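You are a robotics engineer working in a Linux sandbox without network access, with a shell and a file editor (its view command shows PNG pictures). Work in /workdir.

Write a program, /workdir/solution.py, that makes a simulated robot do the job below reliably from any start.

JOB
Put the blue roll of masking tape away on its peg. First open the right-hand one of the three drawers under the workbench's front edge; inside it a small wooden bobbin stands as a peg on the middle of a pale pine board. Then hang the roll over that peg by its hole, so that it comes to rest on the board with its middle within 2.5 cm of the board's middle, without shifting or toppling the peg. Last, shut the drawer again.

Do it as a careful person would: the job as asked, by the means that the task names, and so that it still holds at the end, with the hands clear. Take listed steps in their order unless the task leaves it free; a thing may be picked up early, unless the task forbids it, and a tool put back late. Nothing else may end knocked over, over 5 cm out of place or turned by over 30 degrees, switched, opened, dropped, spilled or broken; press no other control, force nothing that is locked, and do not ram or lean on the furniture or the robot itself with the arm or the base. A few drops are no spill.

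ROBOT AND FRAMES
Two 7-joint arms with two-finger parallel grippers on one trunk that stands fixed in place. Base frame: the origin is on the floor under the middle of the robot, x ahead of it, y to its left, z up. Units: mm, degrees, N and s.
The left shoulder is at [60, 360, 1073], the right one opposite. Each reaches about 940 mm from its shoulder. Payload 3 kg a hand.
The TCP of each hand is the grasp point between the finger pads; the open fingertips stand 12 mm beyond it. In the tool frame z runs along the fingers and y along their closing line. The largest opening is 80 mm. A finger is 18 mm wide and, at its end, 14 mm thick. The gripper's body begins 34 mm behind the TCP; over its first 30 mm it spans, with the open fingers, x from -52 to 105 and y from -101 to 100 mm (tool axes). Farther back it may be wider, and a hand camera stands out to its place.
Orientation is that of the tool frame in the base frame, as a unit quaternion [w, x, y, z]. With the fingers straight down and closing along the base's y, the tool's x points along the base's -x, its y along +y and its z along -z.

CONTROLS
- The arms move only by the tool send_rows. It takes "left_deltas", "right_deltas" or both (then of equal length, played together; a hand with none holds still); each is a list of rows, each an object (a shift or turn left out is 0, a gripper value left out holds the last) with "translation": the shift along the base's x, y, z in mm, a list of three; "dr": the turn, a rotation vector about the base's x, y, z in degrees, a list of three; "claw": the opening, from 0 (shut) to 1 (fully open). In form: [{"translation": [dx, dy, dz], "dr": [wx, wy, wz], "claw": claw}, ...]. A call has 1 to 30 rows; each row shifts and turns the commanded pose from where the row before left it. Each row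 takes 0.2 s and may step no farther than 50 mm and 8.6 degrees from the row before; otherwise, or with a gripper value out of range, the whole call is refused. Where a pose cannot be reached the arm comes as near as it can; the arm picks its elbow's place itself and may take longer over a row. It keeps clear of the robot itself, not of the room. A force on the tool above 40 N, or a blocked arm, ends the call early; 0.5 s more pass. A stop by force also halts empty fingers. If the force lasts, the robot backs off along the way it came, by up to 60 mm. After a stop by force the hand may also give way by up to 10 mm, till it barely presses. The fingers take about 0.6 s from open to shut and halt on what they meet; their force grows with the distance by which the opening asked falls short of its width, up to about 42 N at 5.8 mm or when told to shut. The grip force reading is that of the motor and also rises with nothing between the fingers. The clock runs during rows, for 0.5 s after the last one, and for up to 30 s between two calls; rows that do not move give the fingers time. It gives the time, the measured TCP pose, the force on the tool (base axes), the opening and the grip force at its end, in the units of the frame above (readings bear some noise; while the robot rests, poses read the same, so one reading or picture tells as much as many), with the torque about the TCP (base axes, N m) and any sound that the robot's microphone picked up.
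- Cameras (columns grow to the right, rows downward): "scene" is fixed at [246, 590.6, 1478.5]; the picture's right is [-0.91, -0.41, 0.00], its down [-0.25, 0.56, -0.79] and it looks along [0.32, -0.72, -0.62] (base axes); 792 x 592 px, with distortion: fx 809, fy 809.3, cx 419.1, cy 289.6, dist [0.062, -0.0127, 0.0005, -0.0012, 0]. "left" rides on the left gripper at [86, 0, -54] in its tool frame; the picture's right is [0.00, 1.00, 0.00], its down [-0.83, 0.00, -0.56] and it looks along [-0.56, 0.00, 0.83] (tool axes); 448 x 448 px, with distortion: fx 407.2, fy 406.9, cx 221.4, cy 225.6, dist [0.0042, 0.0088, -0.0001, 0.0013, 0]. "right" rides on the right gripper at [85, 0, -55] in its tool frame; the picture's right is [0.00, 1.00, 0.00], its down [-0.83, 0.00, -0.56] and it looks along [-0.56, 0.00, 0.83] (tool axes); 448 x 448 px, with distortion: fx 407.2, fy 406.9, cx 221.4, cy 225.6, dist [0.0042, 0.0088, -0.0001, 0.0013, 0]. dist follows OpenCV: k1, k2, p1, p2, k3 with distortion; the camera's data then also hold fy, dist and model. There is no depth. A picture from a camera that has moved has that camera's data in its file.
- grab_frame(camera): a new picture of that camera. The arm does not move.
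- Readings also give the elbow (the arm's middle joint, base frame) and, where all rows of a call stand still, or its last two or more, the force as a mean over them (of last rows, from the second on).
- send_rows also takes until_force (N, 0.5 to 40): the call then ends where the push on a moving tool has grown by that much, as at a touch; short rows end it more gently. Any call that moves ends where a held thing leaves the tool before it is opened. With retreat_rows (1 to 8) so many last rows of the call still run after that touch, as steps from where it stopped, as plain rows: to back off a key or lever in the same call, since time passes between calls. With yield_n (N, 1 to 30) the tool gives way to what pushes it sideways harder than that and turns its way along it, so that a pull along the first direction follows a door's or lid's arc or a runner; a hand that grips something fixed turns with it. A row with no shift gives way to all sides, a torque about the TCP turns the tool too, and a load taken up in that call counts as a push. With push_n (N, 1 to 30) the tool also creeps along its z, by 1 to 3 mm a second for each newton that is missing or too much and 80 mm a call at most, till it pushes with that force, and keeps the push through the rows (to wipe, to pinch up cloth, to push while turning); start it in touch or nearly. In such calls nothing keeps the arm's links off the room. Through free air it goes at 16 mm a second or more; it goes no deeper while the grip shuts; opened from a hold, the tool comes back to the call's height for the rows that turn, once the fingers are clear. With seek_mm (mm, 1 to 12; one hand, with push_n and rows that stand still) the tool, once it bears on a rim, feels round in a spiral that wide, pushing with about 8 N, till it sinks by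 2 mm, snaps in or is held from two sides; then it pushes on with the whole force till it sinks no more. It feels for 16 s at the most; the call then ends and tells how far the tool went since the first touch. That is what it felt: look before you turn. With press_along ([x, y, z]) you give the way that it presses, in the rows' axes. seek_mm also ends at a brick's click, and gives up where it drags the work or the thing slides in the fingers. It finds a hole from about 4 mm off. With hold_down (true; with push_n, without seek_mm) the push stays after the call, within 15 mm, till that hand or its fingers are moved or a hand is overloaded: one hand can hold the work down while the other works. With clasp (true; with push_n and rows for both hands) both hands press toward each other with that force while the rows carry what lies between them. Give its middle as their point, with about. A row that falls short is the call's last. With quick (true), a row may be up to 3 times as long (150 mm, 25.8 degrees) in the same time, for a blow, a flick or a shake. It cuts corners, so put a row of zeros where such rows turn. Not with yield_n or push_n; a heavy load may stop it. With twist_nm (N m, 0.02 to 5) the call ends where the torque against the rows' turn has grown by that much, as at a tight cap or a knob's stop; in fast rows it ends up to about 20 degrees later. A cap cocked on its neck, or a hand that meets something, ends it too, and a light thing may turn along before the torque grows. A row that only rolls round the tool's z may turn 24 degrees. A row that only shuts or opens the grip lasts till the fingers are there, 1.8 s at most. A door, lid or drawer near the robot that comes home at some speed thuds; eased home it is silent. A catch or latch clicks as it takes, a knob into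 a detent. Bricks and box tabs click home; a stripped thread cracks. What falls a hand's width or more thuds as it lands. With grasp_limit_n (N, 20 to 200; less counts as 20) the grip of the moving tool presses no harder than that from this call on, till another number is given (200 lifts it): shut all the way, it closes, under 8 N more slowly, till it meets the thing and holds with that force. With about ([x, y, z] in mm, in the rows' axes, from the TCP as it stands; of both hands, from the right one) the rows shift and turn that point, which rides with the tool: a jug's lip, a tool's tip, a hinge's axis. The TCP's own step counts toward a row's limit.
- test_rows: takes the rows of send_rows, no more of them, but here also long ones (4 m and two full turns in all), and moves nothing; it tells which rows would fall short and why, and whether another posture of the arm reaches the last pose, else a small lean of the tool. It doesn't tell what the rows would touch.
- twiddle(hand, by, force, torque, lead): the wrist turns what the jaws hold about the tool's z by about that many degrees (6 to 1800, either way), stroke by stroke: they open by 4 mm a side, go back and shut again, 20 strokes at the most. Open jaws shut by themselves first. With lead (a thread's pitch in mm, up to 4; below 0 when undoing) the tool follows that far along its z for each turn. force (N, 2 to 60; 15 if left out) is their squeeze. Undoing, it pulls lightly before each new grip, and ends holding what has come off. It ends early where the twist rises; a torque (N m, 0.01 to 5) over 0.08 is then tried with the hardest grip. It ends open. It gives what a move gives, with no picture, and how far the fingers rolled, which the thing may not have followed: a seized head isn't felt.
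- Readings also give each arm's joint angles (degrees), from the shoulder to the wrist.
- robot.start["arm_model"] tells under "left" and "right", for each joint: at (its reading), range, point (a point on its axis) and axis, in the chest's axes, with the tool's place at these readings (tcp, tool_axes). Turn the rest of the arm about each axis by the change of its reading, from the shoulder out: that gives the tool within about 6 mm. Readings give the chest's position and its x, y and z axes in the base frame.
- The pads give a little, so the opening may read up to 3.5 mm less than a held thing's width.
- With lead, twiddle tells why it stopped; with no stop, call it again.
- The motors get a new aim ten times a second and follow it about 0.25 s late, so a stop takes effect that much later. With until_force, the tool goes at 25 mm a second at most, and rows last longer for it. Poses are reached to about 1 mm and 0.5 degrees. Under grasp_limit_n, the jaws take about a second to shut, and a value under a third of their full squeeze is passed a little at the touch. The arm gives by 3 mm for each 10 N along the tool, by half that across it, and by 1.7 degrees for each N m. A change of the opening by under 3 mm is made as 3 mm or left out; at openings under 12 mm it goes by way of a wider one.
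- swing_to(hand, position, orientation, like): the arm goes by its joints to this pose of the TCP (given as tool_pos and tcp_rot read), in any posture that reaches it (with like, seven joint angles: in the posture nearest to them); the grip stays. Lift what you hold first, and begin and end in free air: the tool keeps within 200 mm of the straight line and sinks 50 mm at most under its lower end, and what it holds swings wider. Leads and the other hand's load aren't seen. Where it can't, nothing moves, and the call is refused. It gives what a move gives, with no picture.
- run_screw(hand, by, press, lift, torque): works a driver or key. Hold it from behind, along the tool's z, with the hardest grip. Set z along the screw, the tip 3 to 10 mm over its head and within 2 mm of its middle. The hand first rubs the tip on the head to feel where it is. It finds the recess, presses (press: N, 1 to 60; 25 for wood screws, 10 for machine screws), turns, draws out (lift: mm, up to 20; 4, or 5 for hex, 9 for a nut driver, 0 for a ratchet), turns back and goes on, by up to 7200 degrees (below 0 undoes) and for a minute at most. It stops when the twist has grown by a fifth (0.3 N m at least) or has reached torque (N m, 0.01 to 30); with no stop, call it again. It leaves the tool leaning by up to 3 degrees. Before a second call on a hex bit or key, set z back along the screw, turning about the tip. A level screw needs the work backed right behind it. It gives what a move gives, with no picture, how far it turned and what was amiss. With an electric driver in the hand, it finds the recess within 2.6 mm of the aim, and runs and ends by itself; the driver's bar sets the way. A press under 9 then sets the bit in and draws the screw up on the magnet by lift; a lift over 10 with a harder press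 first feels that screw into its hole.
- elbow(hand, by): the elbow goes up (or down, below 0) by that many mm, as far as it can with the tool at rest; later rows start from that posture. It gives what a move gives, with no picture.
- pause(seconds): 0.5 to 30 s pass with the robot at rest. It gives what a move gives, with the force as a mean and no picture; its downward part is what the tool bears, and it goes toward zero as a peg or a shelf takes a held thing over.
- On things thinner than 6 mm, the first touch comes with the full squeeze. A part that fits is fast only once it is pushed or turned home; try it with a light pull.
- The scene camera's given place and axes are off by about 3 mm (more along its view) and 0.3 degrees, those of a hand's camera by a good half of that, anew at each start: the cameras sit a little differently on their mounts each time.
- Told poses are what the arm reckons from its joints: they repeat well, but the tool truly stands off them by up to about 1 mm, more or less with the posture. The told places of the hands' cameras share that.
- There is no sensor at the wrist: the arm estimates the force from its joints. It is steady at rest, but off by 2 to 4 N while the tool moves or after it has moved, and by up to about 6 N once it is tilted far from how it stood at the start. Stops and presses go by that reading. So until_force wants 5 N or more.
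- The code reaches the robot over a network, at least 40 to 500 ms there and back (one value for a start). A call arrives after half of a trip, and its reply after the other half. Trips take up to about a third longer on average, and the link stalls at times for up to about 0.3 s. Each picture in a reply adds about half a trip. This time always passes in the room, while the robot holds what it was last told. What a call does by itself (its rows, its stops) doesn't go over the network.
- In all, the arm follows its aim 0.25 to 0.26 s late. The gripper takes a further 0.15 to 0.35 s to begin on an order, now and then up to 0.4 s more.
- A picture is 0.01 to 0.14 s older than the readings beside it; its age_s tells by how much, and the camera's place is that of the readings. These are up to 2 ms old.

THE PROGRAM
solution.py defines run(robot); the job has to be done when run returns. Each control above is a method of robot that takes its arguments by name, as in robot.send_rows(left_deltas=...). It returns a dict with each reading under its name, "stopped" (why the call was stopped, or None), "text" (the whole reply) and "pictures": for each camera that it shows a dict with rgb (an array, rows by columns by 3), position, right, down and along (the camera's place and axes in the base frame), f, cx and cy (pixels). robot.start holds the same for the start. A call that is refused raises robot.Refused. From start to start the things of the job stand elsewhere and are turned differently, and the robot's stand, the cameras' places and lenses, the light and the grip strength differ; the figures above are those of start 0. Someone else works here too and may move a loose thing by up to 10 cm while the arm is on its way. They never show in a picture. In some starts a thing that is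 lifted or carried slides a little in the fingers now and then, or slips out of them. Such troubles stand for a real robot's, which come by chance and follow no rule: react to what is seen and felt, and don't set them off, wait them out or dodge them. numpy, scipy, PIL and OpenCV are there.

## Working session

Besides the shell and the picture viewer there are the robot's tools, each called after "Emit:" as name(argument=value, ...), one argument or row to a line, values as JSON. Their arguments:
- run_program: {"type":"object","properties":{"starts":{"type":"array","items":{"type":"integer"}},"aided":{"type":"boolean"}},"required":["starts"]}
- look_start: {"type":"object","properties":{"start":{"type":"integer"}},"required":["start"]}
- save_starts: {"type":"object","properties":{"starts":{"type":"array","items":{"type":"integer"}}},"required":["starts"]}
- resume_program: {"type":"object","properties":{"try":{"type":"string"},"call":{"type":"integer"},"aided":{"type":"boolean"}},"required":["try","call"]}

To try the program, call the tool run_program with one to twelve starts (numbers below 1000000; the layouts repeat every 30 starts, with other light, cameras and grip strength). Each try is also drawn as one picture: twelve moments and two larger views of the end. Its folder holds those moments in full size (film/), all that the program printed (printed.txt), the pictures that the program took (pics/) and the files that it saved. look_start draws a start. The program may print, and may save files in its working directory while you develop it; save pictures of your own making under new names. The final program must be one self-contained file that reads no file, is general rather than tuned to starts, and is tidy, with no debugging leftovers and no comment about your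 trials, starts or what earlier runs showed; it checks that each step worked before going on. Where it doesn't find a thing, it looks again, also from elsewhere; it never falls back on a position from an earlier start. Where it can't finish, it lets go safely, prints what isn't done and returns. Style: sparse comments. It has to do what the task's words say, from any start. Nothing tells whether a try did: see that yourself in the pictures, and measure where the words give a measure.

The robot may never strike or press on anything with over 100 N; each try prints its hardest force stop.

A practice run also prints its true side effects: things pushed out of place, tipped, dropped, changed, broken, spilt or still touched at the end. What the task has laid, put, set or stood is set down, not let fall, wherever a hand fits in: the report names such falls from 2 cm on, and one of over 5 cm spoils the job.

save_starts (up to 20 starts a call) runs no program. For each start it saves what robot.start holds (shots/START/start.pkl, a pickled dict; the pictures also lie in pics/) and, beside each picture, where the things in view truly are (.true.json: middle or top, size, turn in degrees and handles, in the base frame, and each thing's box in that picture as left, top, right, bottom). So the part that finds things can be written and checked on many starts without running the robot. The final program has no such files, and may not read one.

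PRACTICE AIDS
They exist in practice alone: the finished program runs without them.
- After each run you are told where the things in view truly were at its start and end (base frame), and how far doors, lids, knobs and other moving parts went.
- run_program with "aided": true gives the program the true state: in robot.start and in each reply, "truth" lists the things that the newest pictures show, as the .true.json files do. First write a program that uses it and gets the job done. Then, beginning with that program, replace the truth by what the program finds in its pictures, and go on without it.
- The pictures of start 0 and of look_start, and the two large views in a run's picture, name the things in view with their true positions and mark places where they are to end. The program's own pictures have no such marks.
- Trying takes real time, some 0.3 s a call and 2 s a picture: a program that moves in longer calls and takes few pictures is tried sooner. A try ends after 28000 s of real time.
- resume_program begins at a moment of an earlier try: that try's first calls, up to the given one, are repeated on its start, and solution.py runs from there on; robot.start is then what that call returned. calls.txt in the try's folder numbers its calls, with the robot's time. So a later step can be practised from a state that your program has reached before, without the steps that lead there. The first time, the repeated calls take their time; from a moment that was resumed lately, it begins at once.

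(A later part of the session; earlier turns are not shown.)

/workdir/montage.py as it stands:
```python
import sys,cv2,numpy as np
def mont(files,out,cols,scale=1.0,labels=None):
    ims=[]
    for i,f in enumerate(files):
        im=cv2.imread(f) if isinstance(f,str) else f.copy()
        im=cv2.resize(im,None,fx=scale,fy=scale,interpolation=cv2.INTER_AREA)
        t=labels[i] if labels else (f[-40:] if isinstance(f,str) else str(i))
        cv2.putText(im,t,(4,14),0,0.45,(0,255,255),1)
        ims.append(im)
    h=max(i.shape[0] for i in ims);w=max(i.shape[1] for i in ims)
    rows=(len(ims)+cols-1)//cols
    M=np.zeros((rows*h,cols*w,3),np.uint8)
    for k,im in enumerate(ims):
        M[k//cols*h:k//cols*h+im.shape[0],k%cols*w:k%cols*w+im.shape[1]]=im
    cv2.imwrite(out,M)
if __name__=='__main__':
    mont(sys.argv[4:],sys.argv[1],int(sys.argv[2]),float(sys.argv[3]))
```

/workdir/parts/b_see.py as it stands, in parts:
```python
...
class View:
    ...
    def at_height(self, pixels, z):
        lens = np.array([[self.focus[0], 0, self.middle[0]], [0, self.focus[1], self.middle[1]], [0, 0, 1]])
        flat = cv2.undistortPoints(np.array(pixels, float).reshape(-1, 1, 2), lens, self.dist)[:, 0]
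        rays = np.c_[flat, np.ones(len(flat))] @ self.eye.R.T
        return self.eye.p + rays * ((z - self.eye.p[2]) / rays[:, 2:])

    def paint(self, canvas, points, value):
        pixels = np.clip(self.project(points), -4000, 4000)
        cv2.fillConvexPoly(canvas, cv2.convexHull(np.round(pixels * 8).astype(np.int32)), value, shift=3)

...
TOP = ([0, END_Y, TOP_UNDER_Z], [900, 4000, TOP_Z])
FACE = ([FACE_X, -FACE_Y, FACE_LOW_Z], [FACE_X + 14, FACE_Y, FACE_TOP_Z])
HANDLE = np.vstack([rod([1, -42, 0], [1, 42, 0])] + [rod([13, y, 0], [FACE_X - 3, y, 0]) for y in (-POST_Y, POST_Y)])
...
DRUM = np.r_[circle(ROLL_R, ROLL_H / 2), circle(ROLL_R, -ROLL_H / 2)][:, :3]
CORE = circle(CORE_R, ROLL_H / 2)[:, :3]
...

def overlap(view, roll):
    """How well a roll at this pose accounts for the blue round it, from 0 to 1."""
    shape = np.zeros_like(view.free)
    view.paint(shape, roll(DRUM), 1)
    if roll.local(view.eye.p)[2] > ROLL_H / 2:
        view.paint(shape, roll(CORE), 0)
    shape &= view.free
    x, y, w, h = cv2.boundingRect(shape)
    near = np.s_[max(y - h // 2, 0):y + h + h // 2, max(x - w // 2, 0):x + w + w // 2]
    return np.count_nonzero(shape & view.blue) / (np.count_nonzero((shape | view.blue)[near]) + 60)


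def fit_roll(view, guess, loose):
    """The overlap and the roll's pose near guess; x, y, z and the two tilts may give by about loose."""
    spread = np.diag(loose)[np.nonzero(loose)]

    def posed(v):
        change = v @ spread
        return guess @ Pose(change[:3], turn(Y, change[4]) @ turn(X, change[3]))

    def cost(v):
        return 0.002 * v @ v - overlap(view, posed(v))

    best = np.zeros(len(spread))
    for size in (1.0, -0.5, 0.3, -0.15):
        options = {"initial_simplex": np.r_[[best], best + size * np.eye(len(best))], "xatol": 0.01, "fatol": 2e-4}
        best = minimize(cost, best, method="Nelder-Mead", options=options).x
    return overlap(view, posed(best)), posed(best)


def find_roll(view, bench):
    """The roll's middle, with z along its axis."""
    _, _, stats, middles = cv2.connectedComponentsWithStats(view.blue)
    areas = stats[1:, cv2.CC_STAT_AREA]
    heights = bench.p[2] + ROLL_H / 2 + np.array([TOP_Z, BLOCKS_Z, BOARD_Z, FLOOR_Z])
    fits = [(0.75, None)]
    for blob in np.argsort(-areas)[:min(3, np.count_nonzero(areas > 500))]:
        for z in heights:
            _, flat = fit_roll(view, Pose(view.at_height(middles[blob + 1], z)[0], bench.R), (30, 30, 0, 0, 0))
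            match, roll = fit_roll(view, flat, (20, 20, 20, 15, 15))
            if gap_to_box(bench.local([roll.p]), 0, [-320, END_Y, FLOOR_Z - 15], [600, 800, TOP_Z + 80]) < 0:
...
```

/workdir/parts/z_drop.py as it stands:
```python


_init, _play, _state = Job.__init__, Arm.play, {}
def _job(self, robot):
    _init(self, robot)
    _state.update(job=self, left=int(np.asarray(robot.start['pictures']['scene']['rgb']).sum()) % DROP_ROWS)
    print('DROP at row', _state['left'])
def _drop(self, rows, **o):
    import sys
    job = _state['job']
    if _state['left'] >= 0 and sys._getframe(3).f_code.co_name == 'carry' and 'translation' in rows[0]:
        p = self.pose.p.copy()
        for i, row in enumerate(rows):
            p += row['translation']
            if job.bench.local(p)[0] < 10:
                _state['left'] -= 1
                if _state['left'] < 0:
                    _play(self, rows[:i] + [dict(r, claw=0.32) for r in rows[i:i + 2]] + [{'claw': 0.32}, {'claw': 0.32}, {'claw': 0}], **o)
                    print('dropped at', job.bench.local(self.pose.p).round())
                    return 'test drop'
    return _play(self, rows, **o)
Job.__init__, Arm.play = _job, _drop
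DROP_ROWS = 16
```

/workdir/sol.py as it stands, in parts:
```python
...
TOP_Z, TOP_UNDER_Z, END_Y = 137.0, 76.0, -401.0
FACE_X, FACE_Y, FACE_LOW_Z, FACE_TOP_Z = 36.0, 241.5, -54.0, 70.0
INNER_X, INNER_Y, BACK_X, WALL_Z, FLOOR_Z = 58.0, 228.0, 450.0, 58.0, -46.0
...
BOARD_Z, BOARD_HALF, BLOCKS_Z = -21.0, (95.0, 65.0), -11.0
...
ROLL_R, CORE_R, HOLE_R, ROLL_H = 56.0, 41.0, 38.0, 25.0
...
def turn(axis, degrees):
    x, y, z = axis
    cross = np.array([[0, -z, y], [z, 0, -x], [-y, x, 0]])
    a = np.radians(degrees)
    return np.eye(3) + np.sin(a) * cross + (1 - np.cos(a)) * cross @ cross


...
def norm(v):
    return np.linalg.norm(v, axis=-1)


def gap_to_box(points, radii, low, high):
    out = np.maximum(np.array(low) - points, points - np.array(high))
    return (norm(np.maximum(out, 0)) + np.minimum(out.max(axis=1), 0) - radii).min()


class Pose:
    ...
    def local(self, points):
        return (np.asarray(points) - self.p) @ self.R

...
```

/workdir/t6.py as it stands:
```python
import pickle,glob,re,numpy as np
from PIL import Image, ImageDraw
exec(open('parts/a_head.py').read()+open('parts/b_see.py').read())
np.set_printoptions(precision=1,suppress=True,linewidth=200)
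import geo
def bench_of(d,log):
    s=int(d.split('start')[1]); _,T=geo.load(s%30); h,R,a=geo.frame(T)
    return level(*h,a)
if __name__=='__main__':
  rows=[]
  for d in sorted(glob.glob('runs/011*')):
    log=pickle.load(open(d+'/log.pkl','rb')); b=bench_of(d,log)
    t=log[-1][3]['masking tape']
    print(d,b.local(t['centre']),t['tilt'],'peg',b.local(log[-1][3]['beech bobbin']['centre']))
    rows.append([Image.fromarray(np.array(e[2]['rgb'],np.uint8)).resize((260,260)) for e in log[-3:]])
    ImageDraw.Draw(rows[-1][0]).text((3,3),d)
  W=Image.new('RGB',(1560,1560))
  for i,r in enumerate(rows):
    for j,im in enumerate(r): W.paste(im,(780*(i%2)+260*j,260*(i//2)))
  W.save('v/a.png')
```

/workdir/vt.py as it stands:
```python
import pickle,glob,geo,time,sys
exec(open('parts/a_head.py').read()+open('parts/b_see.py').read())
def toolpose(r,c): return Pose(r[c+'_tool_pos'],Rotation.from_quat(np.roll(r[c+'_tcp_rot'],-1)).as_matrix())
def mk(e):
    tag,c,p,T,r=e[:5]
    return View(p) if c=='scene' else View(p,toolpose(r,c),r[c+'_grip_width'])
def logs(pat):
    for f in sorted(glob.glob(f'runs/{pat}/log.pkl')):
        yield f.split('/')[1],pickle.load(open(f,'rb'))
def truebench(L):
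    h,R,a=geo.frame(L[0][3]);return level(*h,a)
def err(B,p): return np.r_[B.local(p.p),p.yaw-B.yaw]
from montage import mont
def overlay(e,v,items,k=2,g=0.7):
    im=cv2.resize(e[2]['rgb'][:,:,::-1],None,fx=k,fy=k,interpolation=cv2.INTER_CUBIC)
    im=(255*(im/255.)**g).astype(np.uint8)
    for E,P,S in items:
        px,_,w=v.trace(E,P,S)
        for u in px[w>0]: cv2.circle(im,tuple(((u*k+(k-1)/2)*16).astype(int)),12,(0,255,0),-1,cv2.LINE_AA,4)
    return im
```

View /workdir/v/a.png

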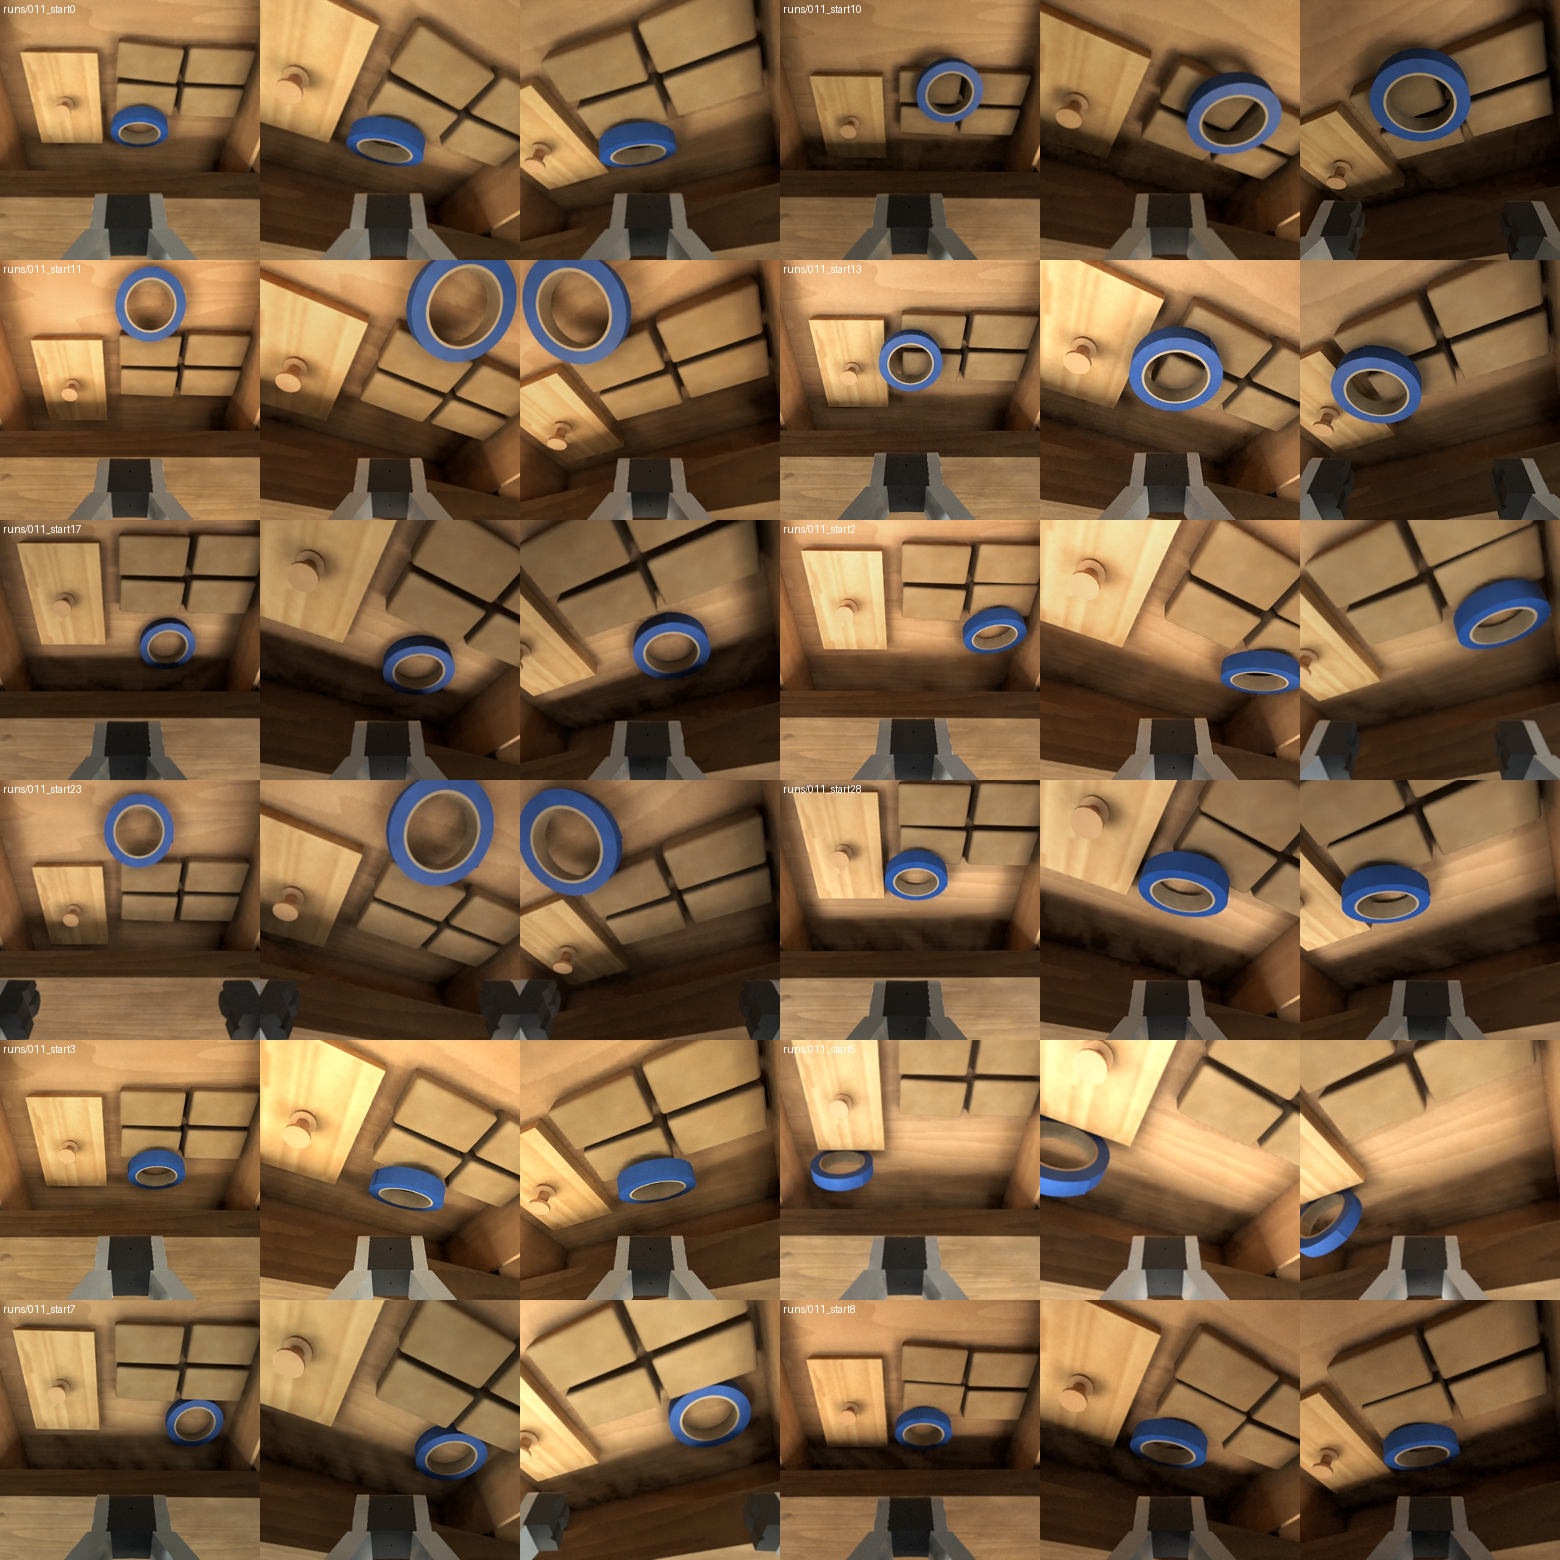

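```bash
cd /workdir && cp parts/b_see.py parts/b_see1.py && python - <<'E'
p='parts/b_see.py'; s=open(p).read()
old=s[s.index("def overlap(view, roll)"):]
new='''def overlap(view, roll):
    """How well a roll at this pose accounts for the blue round it, from 0 to 1."""
    shape = np.zeros_like(view.free)
    view.paint(shape, roll(DRUM), 1)
    height = roll.local(view.eye.p)[2]
    if abs(height) > ROLL_H / 2:
        view.paint(shape, roll(CORE * np.sign(height)), 0)
    shape &= view.free
    x, y, w, h = cv2.boundingRect(shape)
    near = np.s_[max(y - h // 2, 0):y + h + h // 2, max(x - w // 2, 0):x + w + w // 2]
    return np.count_nonzero(shape & view.blue) / (np.count_nonzero((shape | view.blue)[near]) + 60)


def fit_roll(views, guess, loose):
    """The overlap and the roll's pose near guess; x, y, z and the two tilts may give by about loose."""
    spread = np.diag(loose)[np.nonzero(loose)]

    def posed(v):
        change = v @ spread
        return guess @ Pose(change[:3], turn(Y, change[4]) @ turn(X, change[3]))

    def match(v):
        return np.mean([overlap(view, posed(v)) for view in views])

    best = np.zeros(len(spread))
    for size in (1.0, -0.5, 0.3, -0.15):
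        options = {"initial_simplex": np.r_[[best], best + size * np.eye(len(best))], "xatol": 0.01, "fatol": 2e-4}
        best = minimize(lambda v: 0.002 * v @ v - match(v), best, method="Nelder-Mead", options=options).x
    return match(best), posed(best)


def find_roll(views, bench):
    """The roll's middle, with z along its axis and out of the face that a hand can get at."""
    _, _, stats, middles = cv2.connectedComponentsWithStats(views[0].blue)
    areas = stats[1:, cv2.CC_STAT_AREA]
    blobs = middles[1:][np.argsort(-areas)[:min(3, np.count_nonzero(areas > 500))]]
    heights = bench.p[2] + ROLL_H / 2 + np.array([TOP_Z, BLOCKS_Z, BOARD_Z, FLOOR_Z])
    guesses = [(z, np.eye(3)) for z in heights]
    guesses += [(heights[1], turn(axis, tilt)) for axis in (Y, X) for tilt in (30, -30, 90, -60, 60)]
    best, roll = 0.75, None
    for (z, tilt), blob in product(guesses, blobs):
        _, rough = fit_roll(views, Pose(views[0].at_height(blob, z)[0], bench.R @ tilt), (30, 30, 0, 0, 0))
        match, fit = fit_roll(views, rough, (20, 20, 20, 15, 15))
        if match > best and gap_to_box(bench.local([fit.p]), 0, *ROLL_ROOM) < 0:
            best, roll = match, fit
        if best > 0.95:
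            break
    if not roll:
        return None
    z = heights[np.abs(heights - roll.p[2]).argmin()]
    if roll.tilt < 5 and abs(z - roll.p[2]) < 5 + norm(roll.p - views[0].eye.p) / 60:
        return Pose(roll.p, bench.R).at_height(z)
    axis = roll.R @ Z * np.sign(roll.R @ Z @ bench.R @ (2 * Z - X))
    return Pose(roll.p, Rotation.from_quat(np.r_[np.cross(Z, axis), 1 + axis[2]]).as_matrix() @ bench.R)


def find_held_roll(view, guess):
    fits = [(0.8, None)]
    for tilt in (0, -30, 30, -60, 60):
        fits.append(fit_roll([view], guess @ Pose([0, 0, 0], turn(Y, tilt)), (6, 4, 6, 3, 15)))
        if fits[-1][0] > 0.93:
            break
    return max(fits, key=lambda fit: fit[0])[1]
'''
s=s.replace(old,new)
s=s.replace("FACE = ([FACE_X","ROLL_ROOM = ([-320, END_Y, FLOOR_Z - 15], [600, 800, TOP_Z + 80])\nFACE = ([FACE_X")
open(p,'w').write(s)
E
cat > t7.py <<'E'
from vt import *
import t6
np.set_printoptions(precision=0,suppress=True,linewidth=200)
def rep(b,t,V):
    t0=time.time();r=find_roll(V,b)
    if not r: return 'None'.ljust(40)
    return ('%s t%.0f m%.2f %.0fs'%(b.local(r.p)-b.local(t['centre']),r.tilt,np.mean([overlap(v,r) for v in V]),time.time()-t0)).ljust(40)
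for n,L in logs('011*'):
    b=truebench(L);t=L[-1][3]['masking tape'];V=[mk(e) for e in L[-4:]]
    print(n.ljust(12),min(t['tilt'],180-t['tilt']),*[rep(b,t,v) for v in ([V[0]],[V[1]],[V[2]],V[1:3])],flush=True)
for n,L in logs('010*'):
    if n.split('start')[1] not in ('6','20','21'): continue
    b=truebench(L);t=L[-1][3]['masking tape']
    print(n,t['tilt'],[e[1] for e in L[-2:]],*[rep(b,t,[mk(e)]) for e in L[-2:]])
E
OMP_NUM_THREADS=1 python t7.py; grep -n -B3 -A8 "check_opening" runs/011_start7/moves.txt | cut -c1-200 | sed -n 1,12p; sed -n 33,40p runs/011_start7/moves.txt | cut -c1-200
```

```text
011_start0   24 [  5. -20. -23.] t23 m0.93 2s            [-1.  1. -5.] t23 m0.92 2s               [-4. -1. -2.] t24 m0.93 2s               [-2.  0. -4.] t24 m0.92 3s              
011_start10  0 [  1. -20. -10.] t0 m0.68 2s             [ -0.   2. -10.] t0 m0.82 2s             [-1.  2.  0.] t0 m0.75 2s                [-1.  1. -4.] t3 m0.88 3s               
011_start11  20 None                                     [ 2.  3. -6.] t14 m0.89 2s               [ 0.  3. -2.] t21 m0.92 2s               [ 1.  4. -4.] t19 m0.90 3s              
011_start13  0 [  9.  17. -10.] t0 m0.68 2s             [  2.  -1. -10.] t0 m0.89 2s             [-0. -0.  0.] t0 m0.86 0s                [ 0. -0.  0.] t0 m0.83 3s               
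011_start17  0 None                                     [  8.   4. -11.] t5 m0.81 2s             [5. 4. 0.] t0 m0.69 2s                   [2. 2. 0.] t0 m0.78 3s                  
011_start2   24 [ -3.  32. -24.] t24 m0.90 2s            [-0.  5. -4.] t24 m0.95 0s               [-2.  4. -2.] t24 m0.96 0s               [-2.  4. -1.] t24 m0.95 3s              
011_start23  20 None                                     [ 1.  0. -0.] t22 m0.93 2s               [ 1.  1. -1.] t21 m0.95 2s               [ 1.  1. -0.] t21 m0.93 3s              
011_start28  26 [ -1. -10. -28.] t25 m0.92 2s            [-1. -0.  1.] t26 m0.96 0s               [-2. -1.  1.] t26 m0.96 0s               [-1. -0. -0.] t26 m0.96 0s              
011_start3   26 [ -0.  -8. -19.] t26 m0.89 2s            [ 1.  2. -6.] t26 m0.94 2s               [-1.  2. -4.] t26 m0.95 2s               [-1.  1. -4.] t26 m0.94 3s              
011_start5   90 [  9. -48. -22.] t93 m0.92 2s            [10. -5. -8.] t94 m0.80 2s               [37.  1. 15.] t48 m0.77 2s               [ 5. -2. -1.] t93 m0.77 3s              
011_start7   0 None                                     [-4.  2.  0.] t0 m0.81 2s                [-2.  2.  0.] t0 m0.76 2s                [-2.  3.  0.] t0 m0.76 3s               
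011_start8   22 [ 11.  29. -22.] t19 m0.81 2s            [ 6.  0. -7.] t20 m0.90 2s               [ 3.  1. -3.] t20 m0.90 2s               [ 2. -0. -2.] t21 m0.89 3s              
010_start20 78 ['left', 'left'] [  4.  12. -11.] t76 m0.93 2s            [ 20.  25. -29.] t25 m0.91 2s           
010_start21 90 ['left', 'left'] [-2.  1. -1.] t90 m0.95 1s               [-1.  1. -1.] t90 m0.95 1s              
010_start6 90 ['scene', 'left'] [ 22. -54. -66.] t100 m0.80 2s           [ 9. -9. 10.] t100 m0.90 2s             
36-73.9 right ease<slide_by_wall [378.4 251.9 776.1] F [11.3 -8.4  1.3] w 21.9 q [62. 48.  1. 92. -1. 40. 19.] 
37-75.6 right jaws<slide_by_wall [378.4 251.8 776.1] F [0.9 0.  1.8] w 59.9 q [62. 48.  1. 92. -1. 40. 19.] 
38-77.9 right slide_by_wall<slide_to [ 371.5  255.8 1052.2] F [ 0.9 -0.1  1.2] w 59.9 q [61. 26.  3. 85. -2. 69. 19.] 
39:79.8 right begin<check_opening [ 259.6  156.6 1050.7] F [ 1.7 -1.1  2.1] w 59.9 q [ 63.   2.   6. 119.  -0.  59.  25.] 
40:80.7 right check_opening<slide_to [ 261.2  156.7 1049.7] F [ 1.9 -0.6  2.5] w 59.9 q [ 63.   2.   6. 119.  -0.  59.  25.] 
41:   picture 3 check_opening right tape [626.0, -257.0, 873.0] 0 drawer 356.5 peg [432.0, 25.0, 720.0]
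42-   find_opening 355.96444445787165 (0.1 s)
43-84.6 right park<begin [ 399.8 -500.3 1129.6] F [ 0.4 -0.1  1. ] w 59.9 q [-22. -34.   0. 143.   0.  72. -23.] 
44-86.8 left begin<locate_peg [ 451.5  174.9 1050.4] F [ 0.1  0.  -1.7] w 79.9 q [ 24. -18.   1. 142.   0.  57. -21.] 
45-87.7 left locate_peg<_collect [ 451.6  175.1 1050.8] F [ 0.1  0.  -1.4] w 79.9 q [ 24. -18.   1. 142.   0.  57. -21.] 
46-   picture 4 locate_peg left tape [626.0, -257.0, 873.0] 0 drawer 356.5 peg [432.0, 25.0, 720.0]
47-   find_board [433.9  29.5 699.9] yaw -46.2 tilt 0.0 (0.5 s)
68.0 right drag<slide_by_wall [424.3 204.1 776.1] F [ 11.  -13.7   3.2] w 21.9 q [57. 46.  0. 97. -1. 38. 14.] 
69.8 right drag<slide_by_wall [383.5 246.5 776.1] F [ 11.  -11.7   3.2] w 21.9 q [61. 48.  1. 92. -1. 40. 18.] 
73.0 right drag<creep [378.5 251.8 776.1] F [ 12.8 -11.8   3.6] w 21.9 q [62. 48.  1. 92. -1. 40. 19.] 
73.9 right ease<slide_by_wall [378.4 251.9 776.1] F [11.3 -8.4  1.3] w 21.9 q [62. 48.  1. 92. -1. 40. 19.] 
75.6 right jaws<slide_by_wall [378.4 251.8 776.1] F [0.9 0.  1.8] w 59.9 q [62. 48.  1. 92. -1. 40. 19.] 
77.9 right slide_by_wall<slide_to [ 371.5  255.8 1052.2] F [ 0.9 -0.1  1.2] w 59.9 q [61. 26.  3. 85. -2. 69. 19.] 
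79.8 right begin<check_opening [ 259.6  156.6 1050.7] F [ 1.7 -1.1  2.1] w 59.9 q [ 63.   2.   6. 119.  -0.  59.  25.] 
80.7 right check_opening<slide_to [ 261.2  156.7 1049.7] F [ 1.9 -0.6  2.5] w 59.9 q [ 63.   2.   6. 119.  -0.  59.  25.] 
```

```bash
cd /workdir && cat mk.sh && wc -l parts/* && cat parts/a_head.py parts/b_see.py
```

```text
#!/bin/sh
cd /workdir; cat parts/a_head.py parts/b_see.py parts/c_arm.py parts/d_job.py > sol.py
if [ "$1" = dev ]; then cat sol.py parts/z_dev.py > solution.py; elif [ "$1" = drop ]; then cat sol.py parts/z_drop.py parts/z_dev.py > solution.py; else cp sol.py solution.py; fi
  107 parts/a_head.py
  298 parts/b_see.py
  291 parts/b_see1.py
  164 parts/c_arm.py
  486 parts/d_job.py
  243 parts/d_job0.py
  476 parts/d_job1.py
   17 parts/z_collect.py
   46 parts/z_dev.py
   23 parts/z_drop.py
 2151 total
"""Opens the right-hand bench drawer, hangs the blue roll on the peg in it and shuts the drawer.

Lengths are mm and angles degrees. The bench frame has its origin in the middle of the shut
drawer's handle bar, x into the bench, y to the left and z up; the drawer frame slides with the bar.
"""
from functools import partial
from itertools import chain, product

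import cv2
import numpy as np
from scipy.optimize import minimize
from scipy.spatial.transform import Rotation

X, Y, Z = np.eye(3)
DOWN = np.diag([-1.0, 1.0, -1.0])

# Sizes of the furniture and the things, in the bench and drawer frames.
TOP_Z, TOP_UNDER_Z, END_Y = 137.0, 76.0, -401.0
FACE_X, FACE_Y, FACE_LOW_Z, FACE_TOP_Z = 36.0, 241.5, -54.0, 70.0
INNER_X, INNER_Y, BACK_X, WALL_Z, FLOOR_Z = 58.0, 228.0, 450.0, 58.0, -46.0
POST_Y, BAR_R = 56.0, 5.0
BOARD_Z, BOARD_HALF, BLOCKS_Z = -21.0, (95.0, 65.0), -11.0
PEG_R, PEG_H = 15.0, 36.0
ROLL_R, CORE_R, HOLE_R, ROLL_H = 56.0, 41.0, 38.0, 25.0
WIDE_OPEN, HALF_OPEN = 360.0, 176.0
HIGH_Z = TOP_Z + 190

# In the base frame: the robot's stand, the left hand when parked, and the heights between which the top is looked for.
STAND = ([-220, -510, 0], [160, 510, 740])
PARKED_HAND = ([290, 400, 1115], [450, 600, 1450])
TOP_HEIGHTS = 800.0, 920.0


class Trouble(Exception):
    """A step did not work."""


# Geometry

def turn(axis, degrees):
    x, y, z = axis
    cross = np.array([[0, -z, y], [z, 0, -x], [-y, x, 0]])
    a = np.radians(degrees)
    return np.eye(3) + np.sin(a) * cross + (1 - np.cos(a)) * cross @ cross


def rotvec(matrix):
    return Rotation.from_matrix(matrix).as_rotvec(degrees=True)


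def rotmat(vector):
    return Rotation.from_rotvec(vector, degrees=True).as_matrix()


def norm(v):
    return np.linalg.norm(v, axis=-1)


def gap_to_box(points, radii, low, high):
    out = np.maximum(np.array(low) - points, points - np.array(high))
    return (norm(np.maximum(out, 0)) + np.minimum(out.max(axis=1), 0) - radii).min()


class Pose:
    def __init__(self, p, R=np.eye(3)):
        self.p, self.R = np.array(p, float), R

    def __call__(self, points):
        return np.asarray(points) @ self.R.T + self.p

    def __matmul__(self, other):
        return Pose(self(other.p), self.R @ other.R)

    def inverse(self):
        return Pose(-self.p @ self.R, self.R.T)

    def local(self, points):
        return (np.asarray(points) - self.p) @ self.R

    def shifted(self, by):
        return Pose(self.p + by, self.R)

    def at_height(self, z):
        return Pose([self.p[0], self.p[1], z], self.R)

    def way_to(self, other):
        return other.p - self.p, rotvec(other.R @ self.R.T)

    def near(self, other, mm, degrees):
        shift, spin = self.way_to(other)
        return norm(shift) < mm and norm(spin) < degrees

    @property
    def yaw(self):
        return np.degrees(np.arctan2(-self.R[0, 1], self.R[1, 1]))

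    @property
    def tilt(self):
        return np.degrees(np.arccos(np.clip(self.R[2, 2], -1, 1)))


def level(x, y, z, yaw):
    return Pose([x, y, z], turn(Z, yaw))


def fingers_down(x, y, z, yaw=0.0, lean=0.0):
    return Pose([x, y, z], turn(Z, yaw) @ turn(Y, -lean) @ DOWN)


# Pictures

class View:
    def __init__(self, picture, tool=None, width=0.0):
        self.eye = Pose(picture["position"], np.array([picture[k] for k in ("right", "down", "along")], float).T)
        self.focus = np.array([picture["f"], picture.get("fy", picture["f"])])
        self.middle = np.array([picture["cx"], picture["cy"]])
        self.dist = np.array(picture.get("dist", np.zeros(5)), float)
        self.tones = np.log(cv2.GaussianBlur(np.asarray(picture["rgb"], np.float32), (0, 0), 0.7) + 10)
        self.slopes = {}
        self.free = np.ones(self.tones.shape[:2], np.uint8)
        if tool is not None:
            for side in (-1, 1):
                finger = product((-12, 12), (side * (width / 2 - 3), side * (width / 2 + 30)), (-35, 15))
                self.paint(self.free, tool(list(finger)), 0)
        red, green, blue = np.moveaxis(self.tones, -1, 0)
        self.blue = self.free * (blue - red > 0.25) * (blue - green > 0.12)

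    def project(self, points):
        local = self.eye.local(points)
        depth = np.maximum(local[..., 2], 1.0)
        x, y = local[..., 0] / depth, local[..., 1] / depth
        k1, k2, p1, p2, k3 = self.dist
        r2 = x * x + y * y
        bend = r2 * (k1 + r2 * (k2 + r2 * k3))
        warp = np.stack([x * bend + 2 * p1 * x * y + p2 * (r2 + 2 * x * x),
                         y * bend + 2 * p2 * x * y + p1 * (r2 + 2 * y * y)], -1)
        return (np.stack([x, y], -1) + warp * (r2 < 1)[..., None]) * self.focus + self.middle

    def at_height(self, pixels, z):
        lens = np.array([[self.focus[0], 0, self.middle[0]], [0, self.focus[1], self.middle[1]], [0, 0, 1]])
        flat = cv2.undistortPoints(np.array(pixels, float).reshape(-1, 1, 2), lens, self.dist)[:, 0]
        rays = np.c_[flat, np.ones(len(flat))] @ self.eye.R.T
        return self.eye.p + rays * ((z - self.eye.p[2]) / rays[:, 2:])

    def paint(self, canvas, points, value):
        pixels = np.clip(self.project(points), -4000, 4000)
        cv2.fillConvexPoly(canvas, cv2.convexHull(np.round(pixels * 8).astype(np.int32)), value, shift=3)

    def shows(self, pixels):
        size = np.array(self.free.shape[::-1])
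        at = np.clip(pixels, 0, size - 1).astype(int)
        return (pixels > 3).all(-1) & (pixels < size - 4).all(-1) & (self.free[at[..., 1], at[..., 0]] > 0)

    def trace(self, edges, pose, solids=(), shifts=np.zeros(3)):
        """Pixels, normals and weights of a model's edges; what the solids hide has no weight."""
        points = pose(edges[:, :3] + shifts[..., None, :])
        along = edges[:, 3:6] @ pose.R.T
        across = np.cross(along, points - self.eye.p)
        points = points + across / norm(across)[..., None] * edges[:, 6:]
        pixels = self.project(points)
        stride = self.project(points + along / 10) - pixels
        length = norm(stride) + 1e-9
        seen = self.shows(pixels)
        for low, high in solids:
            local = pose.local(points)
            sight = pose.local(self.eye.p) - local + 1e-9
            a, b = (np.add(low, 1) - local) / sight, (np.add(high, -1) - local) / sight
            seen &= np.maximum(np.minimum(a, b).max(-1), 0) > np.maximum(a, b).min(-1)
        return pixels, stride[..., ::-1] * [1, -1] / length[..., None], seen * np.minimum(2.5 * length, 1)

    def contrast(self, pixels, normals, blur):
        """How steeply the colour changes across, and not along, edges at these pixels."""
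        if blur not in self.slopes:
            red, green, blue = np.moveaxis(cv2.GaussianBlur(self.tones, (0, 0), blur), -1, 0)
            layers = np.dstack([(red + green + blue) / 3, red - blue]) * np.hypot(blur, 1.2)
            self.slopes[blur] = np.dstack(np.gradient(layers, axis=(1, 0))).astype(np.float32)
        slopes = cv2.remap(self.slopes[blur], np.clip(pixels, -9, 9999).astype(np.float32), None, cv2.INTER_LINEAR)
        du, dv, nu, nv = slopes[..., :2], slopes[..., 2:], normals[..., :1], normals[..., 1:]
        return np.maximum(norm(du * nu + dv * nv) - 1.5 * norm(du * nv - dv * nu), 0)


# Edge models: each row holds a point, the step to the next, and an offset sideways to the line of sight.

def line(a, b, spacing=10.0, offset=0.0):
    n = int(norm(np.subtract(b, a)) / spacing) + 1
    return np.c_[np.linspace(a, b, n), np.tile(np.subtract(b, a) / n, (n, 1)), np.full(n, offset)]


def rod(a, b):
    return np.r_[line(a, b, 4, BAR_R), line(a, b, 4, -BAR_R)]


def circle(radius, z, n=48):
    a = np.linspace(0, 2 * np.pi, n, endpoint=False)
    spokes = np.c_[np.cos(a), np.sin(a), 0 * a]
    return np.c_[radius * spokes + z * Z, np.cross(Z, spokes) * 2 * np.pi * radius / n, 0 * a]


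def rectangle(x, y):
    corners = [[x, y, 0], [x, -y, 0], [-x, -y, 0], [-x, y, 0], [x, y, 0]]
    return np.vstack([line(a, b, 6) for a, b in zip(corners, corners[1:])])


TOP = ([0, END_Y, TOP_UNDER_Z], [900, 4000, TOP_Z])
ROLL_ROOM = ([-320, END_Y, FLOOR_Z - 15], [600, 800, TOP_Z + 80])
FACE = ([FACE_X, -FACE_Y, FACE_LOW_Z], [FACE_X + 14, FACE_Y, FACE_TOP_Z])
HANDLE = np.vstack([rod([1, -42, 0], [1, 42, 0])] + [rod([13, y, 0], [FACE_X - 3, y, 0]) for y in (-POST_Y, POST_Y)])
RIGHT_END = np.vstack([line([0, END_Y, TOP_Z], end, 6) for end in ([300, END_Y, TOP_Z], [0, END_Y, TOP_UNDER_Z])]
                      + [line([40, y, FACE_TOP_Z], [40, y, -600]) for y in (-350, -263)])
FRONT = np.vstack([line([0, END_Y, z], [0, 1000, z]) for z in (TOP_Z, TOP_UNDER_Z)]
                  + [line([FACE_X, -FACE_Y, FACE_LOW_Z], [FACE_X, 740, FACE_LOW_Z])]
                  + [line([FACE_X, y, FACE_LOW_Z], [FACE_X, y, FACE_TOP_Z], 6) for y in (-FACE_Y, FACE_Y, 262)])
BENCH = np.r_[HANDLE, RIGHT_END, FRONT]
RIM = np.vstack([line([x, -INNER_Y, z], [x, INNER_Y, z]) for x, z in ((FACE_X, FACE_TOP_Z), (INNER_X, WALL_Z))]
                + [line([INNER_X, side * y, WALL_Z], [BACK_X, side * y, WALL_Z])
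                   for side in (-1, 1) for y in (INNER_Y, INNER_Y + 8)])
DRAWER = np.r_[HANDLE, RIM]
BOARD = rectangle(*BOARD_HALF)
PEG = np.r_[circle(PEG_R, PEG_H), circle(PEG_R, 0)[10:39]]
DRUM = np.r_[circle(ROLL_R, ROLL_H / 2), circle(ROLL_R, -ROLL_H / 2)][:, :3]
CORE = circle(CORE_R, ROLL_H / 2)[:, :3]


def grid(xs, ys):
    return np.array(list(product(xs, ys, [0.0])))


def scan(views, edges, pose, shifts, blur, solids=()):
    """The score of the best of these shifts, and the pose shifted by it."""
    scores = 0
    for view in views:
        pixels, normals, weights = view.trace(edges, pose, solids, shifts)
        contrast = view.contrast(pixels, normals, blur)
        scores = scores + (weights * (contrast / (contrast + 0.05) - 0.2)).sum(-1)
    return scores.max(), pose @ Pose(shifts[scores.argmax()])


def nearest_edges(view, edges, pose, solids, reach):
    steps = np.arange(-reach, reach + 0.1, 0.25)[:, None]
    pixels, normals, weights = view.trace(edges, pose, solids)
    contrast = view.contrast(pixels + steps[..., None] * normals, normals, 1.0)
    peaks = contrast * (contrast > np.roll(contrast, 1, 0)) * (contrast >= np.roll(contrast, -1, 0))
    peaks[[0, -1]] = 0
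    quality = peaks / (peaks + 0.02)
    best = (quality * np.exp(-0.5 * (steps / reach) ** 2)).argmax(0)
    return pixels + steps[best] * normals, normals, weights, quality[best, range(len(best))]


def snap(views, edges, pose, loose, reaches, solids=()):
    """Fits pose to the nearest edges; its x, y, z and yaw may give by about loose.

    Also gives, for each edge sample, how much of it was in view and how much was matched.
    """
    def misses(change):
        pixels = np.array([view.trace(edges, pose @ level(*change))[0] for view in views])
        return ((pixels - targets) * normals).sum(-1)

    best, stiffness = np.zeros(4), np.diag(np.power(loose, -2.0))
    for reach in reaches:
        found = [nearest_edges(view, edges, pose @ level(*best), solids, reach) for view in views]
        targets, normals, weights, quality = map(np.array, zip(*found))
        for _ in range(3):
            miss = misses(best)
            slope = np.stack([misses(best + step / 10) - miss for step in np.eye(4)], -1).reshape(-1, 4) * 10
            pull = slope.T * (weights * quality ** 2 / (1 + (3 * miss / reach) ** 2)).ravel() / 10
            best = best - np.linalg.solve(pull @ slope + stiffness, pull @ miss.ravel() + stiffness @ best)
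    matched = weights * (quality > 0.4) * (np.abs(misses(best)) < 2.5)
    return pose @ level(*best), weights.sum(0), matched.sum(0)


def convincing(seen, matched, least):
    return matched.sum() > max(least, 0.55 * seen.sum())


def long_lines(view):
    grey = np.clip((cv2.GaussianBlur(view.tones, (0, 0), 1.2) - 2.3) * 78, 0, 255).astype(np.uint8)
    outline = cv2.Canny(grey, 12, 30, L2gradient=True) * view.free
    for _ in range(6):
        lines = cv2.HoughLines(outline, 1.5, np.pi / 720, 70)
        if lines is None:
            return
        rho, theta = lines.reshape(-1, 2)[0]
        pixels = np.argwhere(outline)[:, ::-1]
        pixels = pixels[np.abs(pixels @ [np.cos(theta), np.sin(theta)] - rho) < 2.5]
        outline[pixels[:, 1], pixels[:, 0]] = 0
        yield pixels.mean(0) + np.outer([-50, 50], np.linalg.eigh(np.cov(pixels.T))[1][:, 1])


def fit_bench(views, guess):
    """A score and the bench frame near guess; no frame unless the handle and the right end both show."""
    pose, seen, matched = snap(views, BENCH, guess, (30, 30, 30, 5), (10, 6, 4, 4), [TOP])
    parts = np.s_[:len(HANDLE)], np.s_[len(HANDLE):-len(FRONT)]
    sure = all(convincing(seen[part], matched[part], 25) for part in parts)
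    return (matched - 0.35 * seen).sum(), pose if sure else None


def find_bench(views):
    """Tries each long line as the top's front edge and slides the bench along it."""
    fronts = []
    for view in views:
        for ends in long_lines(view):
            low, high = (view.at_height(ends, z) - TOP_Z * Z for z in TOP_HEIGHTS)
            dx, dy, _ = low[1] - low[0]
            frame = level(0, 0, 0, np.degrees(np.arctan(-dx / (dy + 1e-9))))
            shifts = np.linspace(frame.local(low[0]), frame.local(high[0]), 40)
            shifts[:, 1] = frame.local(view.eye.p)[1] - 250
            fronts.append(scan(views, FRONT, frame, shifts, 2.0))
    fits = [(0, None)]
    for _, pose in sorted(fronts, key=lambda front: -front[0])[:5]:
        pose = pose @ Pose(Y * (pose.local(np.zeros(3))[1] - 1000))
        fits.append(fit_bench(views, scan(views, BENCH, pose, grid([0], range(0, 2000, 4)), 2.5, [TOP])[1]))
    return max(fits, key=lambda fit: fit[0])[1]


def find_opening(view, bench):
    def solids(opening):
        return [FACE, np.add(TOP, X * opening)]

    sideways = grid([0], (-4, 0, 4))
    opening = max(range(-10, 370, 2),
                  key=lambda o: scan([view], DRAWER, bench @ Pose(-X * o), sideways, 1.5, solids(o))[0])
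    pose, seen, matched = snap([view], DRAWER, bench @ Pose(-X * opening), (10, 5, 2, 0.5), (5, 3, 3), solids(opening))
    if convincing(seen, matched, 40) and convincing(seen[:len(HANDLE)], matched[:len(HANDLE)], 30):
        return -bench.local(pose.p)[0]
    return None


def find_board(view, drawer):
    """The middle of the board's top."""
    places = grid(range(140, 400, 3), range(-165, 166, 3))
    _, pose = scan([view], np.r_[BOARD, PEG[::3]], drawer @ Pose(Z * BOARD_Z), places, 2.5)
    pose, seen, matched = snap([view], BOARD, pose, (10, 10, 3, 5), (8, 4, 4))
    return pose if convincing(seen, matched, 50) else None


def find_peg(view, board):
    """The middle of the upright peg's foot."""
    _, pose = scan([view], PEG, board, grid(range(-30, 31), range(-30, 31)), 1.5)
    pose, seen, matched = snap([view], PEG, pose, (5, 5, 0.1, 0.1), (3, 3))
    return pose if convincing(seen, matched, 15) else None


def overlap(view, roll):
    """How well a roll at this pose accounts for the blue round it, from 0 to 1."""
    shape = np.zeros_like(view.free)
    view.paint(shape, roll(DRUM), 1)
    height = roll.local(view.eye.p)[2]
    if abs(height) > ROLL_H / 2:
        view.paint(shape, roll(CORE * np.sign(height)), 0)
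    shape &= view.free
    x, y, w, h = cv2.boundingRect(shape)
    near = np.s_[max(y - h // 2, 0):y + h + h // 2, max(x - w // 2, 0):x + w + w // 2]
    return np.count_nonzero(shape & view.blue) / (np.count_nonzero((shape | view.blue)[near]) + 60)


def fit_roll(views, guess, loose):
    """The overlap and the roll's pose near guess; x, y, z and the two tilts may give by about loose."""
    spread = np.diag(loose)[np.nonzero(loose)]

    def posed(v):
        change = v @ spread
        return guess @ Pose(change[:3], turn(Y, change[4]) @ turn(X, change[3]))

    def match(v):
        return np.mean([overlap(view, posed(v)) for view in views])

    best = np.zeros(len(spread))
    for size in (1.0, -0.5, 0.3, -0.15):
        options = {"initial_simplex": np.r_[[best], best + size * np.eye(len(best))], "xatol": 0.01, "fatol": 2e-4}
        best = minimize(lambda v: 0.002 * v @ v - match(v), best, method="Nelder-Mead", options=options).x
    return match(best), posed(best)


def find_roll(views, bench):
    """The roll's middle, with z along its axis and out of the face that a hand can get at."""
    _, _, stats, middles = cv2.connectedComponentsWithStats(views[0].blue)
    areas = stats[1:, cv2.CC_STAT_AREA]
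    blobs = middles[1:][np.argsort(-areas)[:min(3, np.count_nonzero(areas > 500))]]
    heights = bench.p[2] + ROLL_H / 2 + np.array([TOP_Z, BLOCKS_Z, BOARD_Z, FLOOR_Z])
    guesses = [(z, np.eye(3)) for z in heights]
    guesses += [(heights[1], turn(axis, tilt)) for axis in (Y, X) for tilt in (30, -30, 90, -60, 60)]
    best, roll = 0.75, None
    for (z, tilt), blob in product(guesses, blobs):
        _, rough = fit_roll(views, Pose(views[0].at_height(blob, z)[0], bench.R @ tilt), (30, 30, 0, 0, 0))
        match, fit = fit_roll(views, rough, (20, 20, 20, 15, 15))
        if match > best and gap_to_box(bench.local([fit.p]), 0, *ROLL_ROOM) < 0:
            best, roll = match, fit
        if best > 0.95:
            break
    if not roll:
        return None
    z = heights[np.abs(heights - roll.p[2]).argmin()]
    if roll.tilt < 5 and abs(z - roll.p[2]) < 5 + norm(roll.p - views[0].eye.p) / 60:
        return Pose(roll.p, bench.R).at_height(z)
    axis = roll.R @ Z * np.sign(roll.R @ Z @ bench.R @ (2 * Z - X))
    return Pose(roll.p, Rotation.from_quat(np.r_[np.cross(Z, axis), 1 + axis[2]]).as_matrix() @ bench.R)


def find_held_roll(view, guess):
    fits = [(0.8, None)]
    for tilt in (0, -30, 30, -60, 60):
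        fits.append(fit_roll([view], guess @ Pose([0, 0, 0], turn(Y, tilt)), (6, 4, 6, 3, 15)))
        if fits[-1][0] > 0.93:
            break
    return max(fits, key=lambda fit: fit[0])[1]
```

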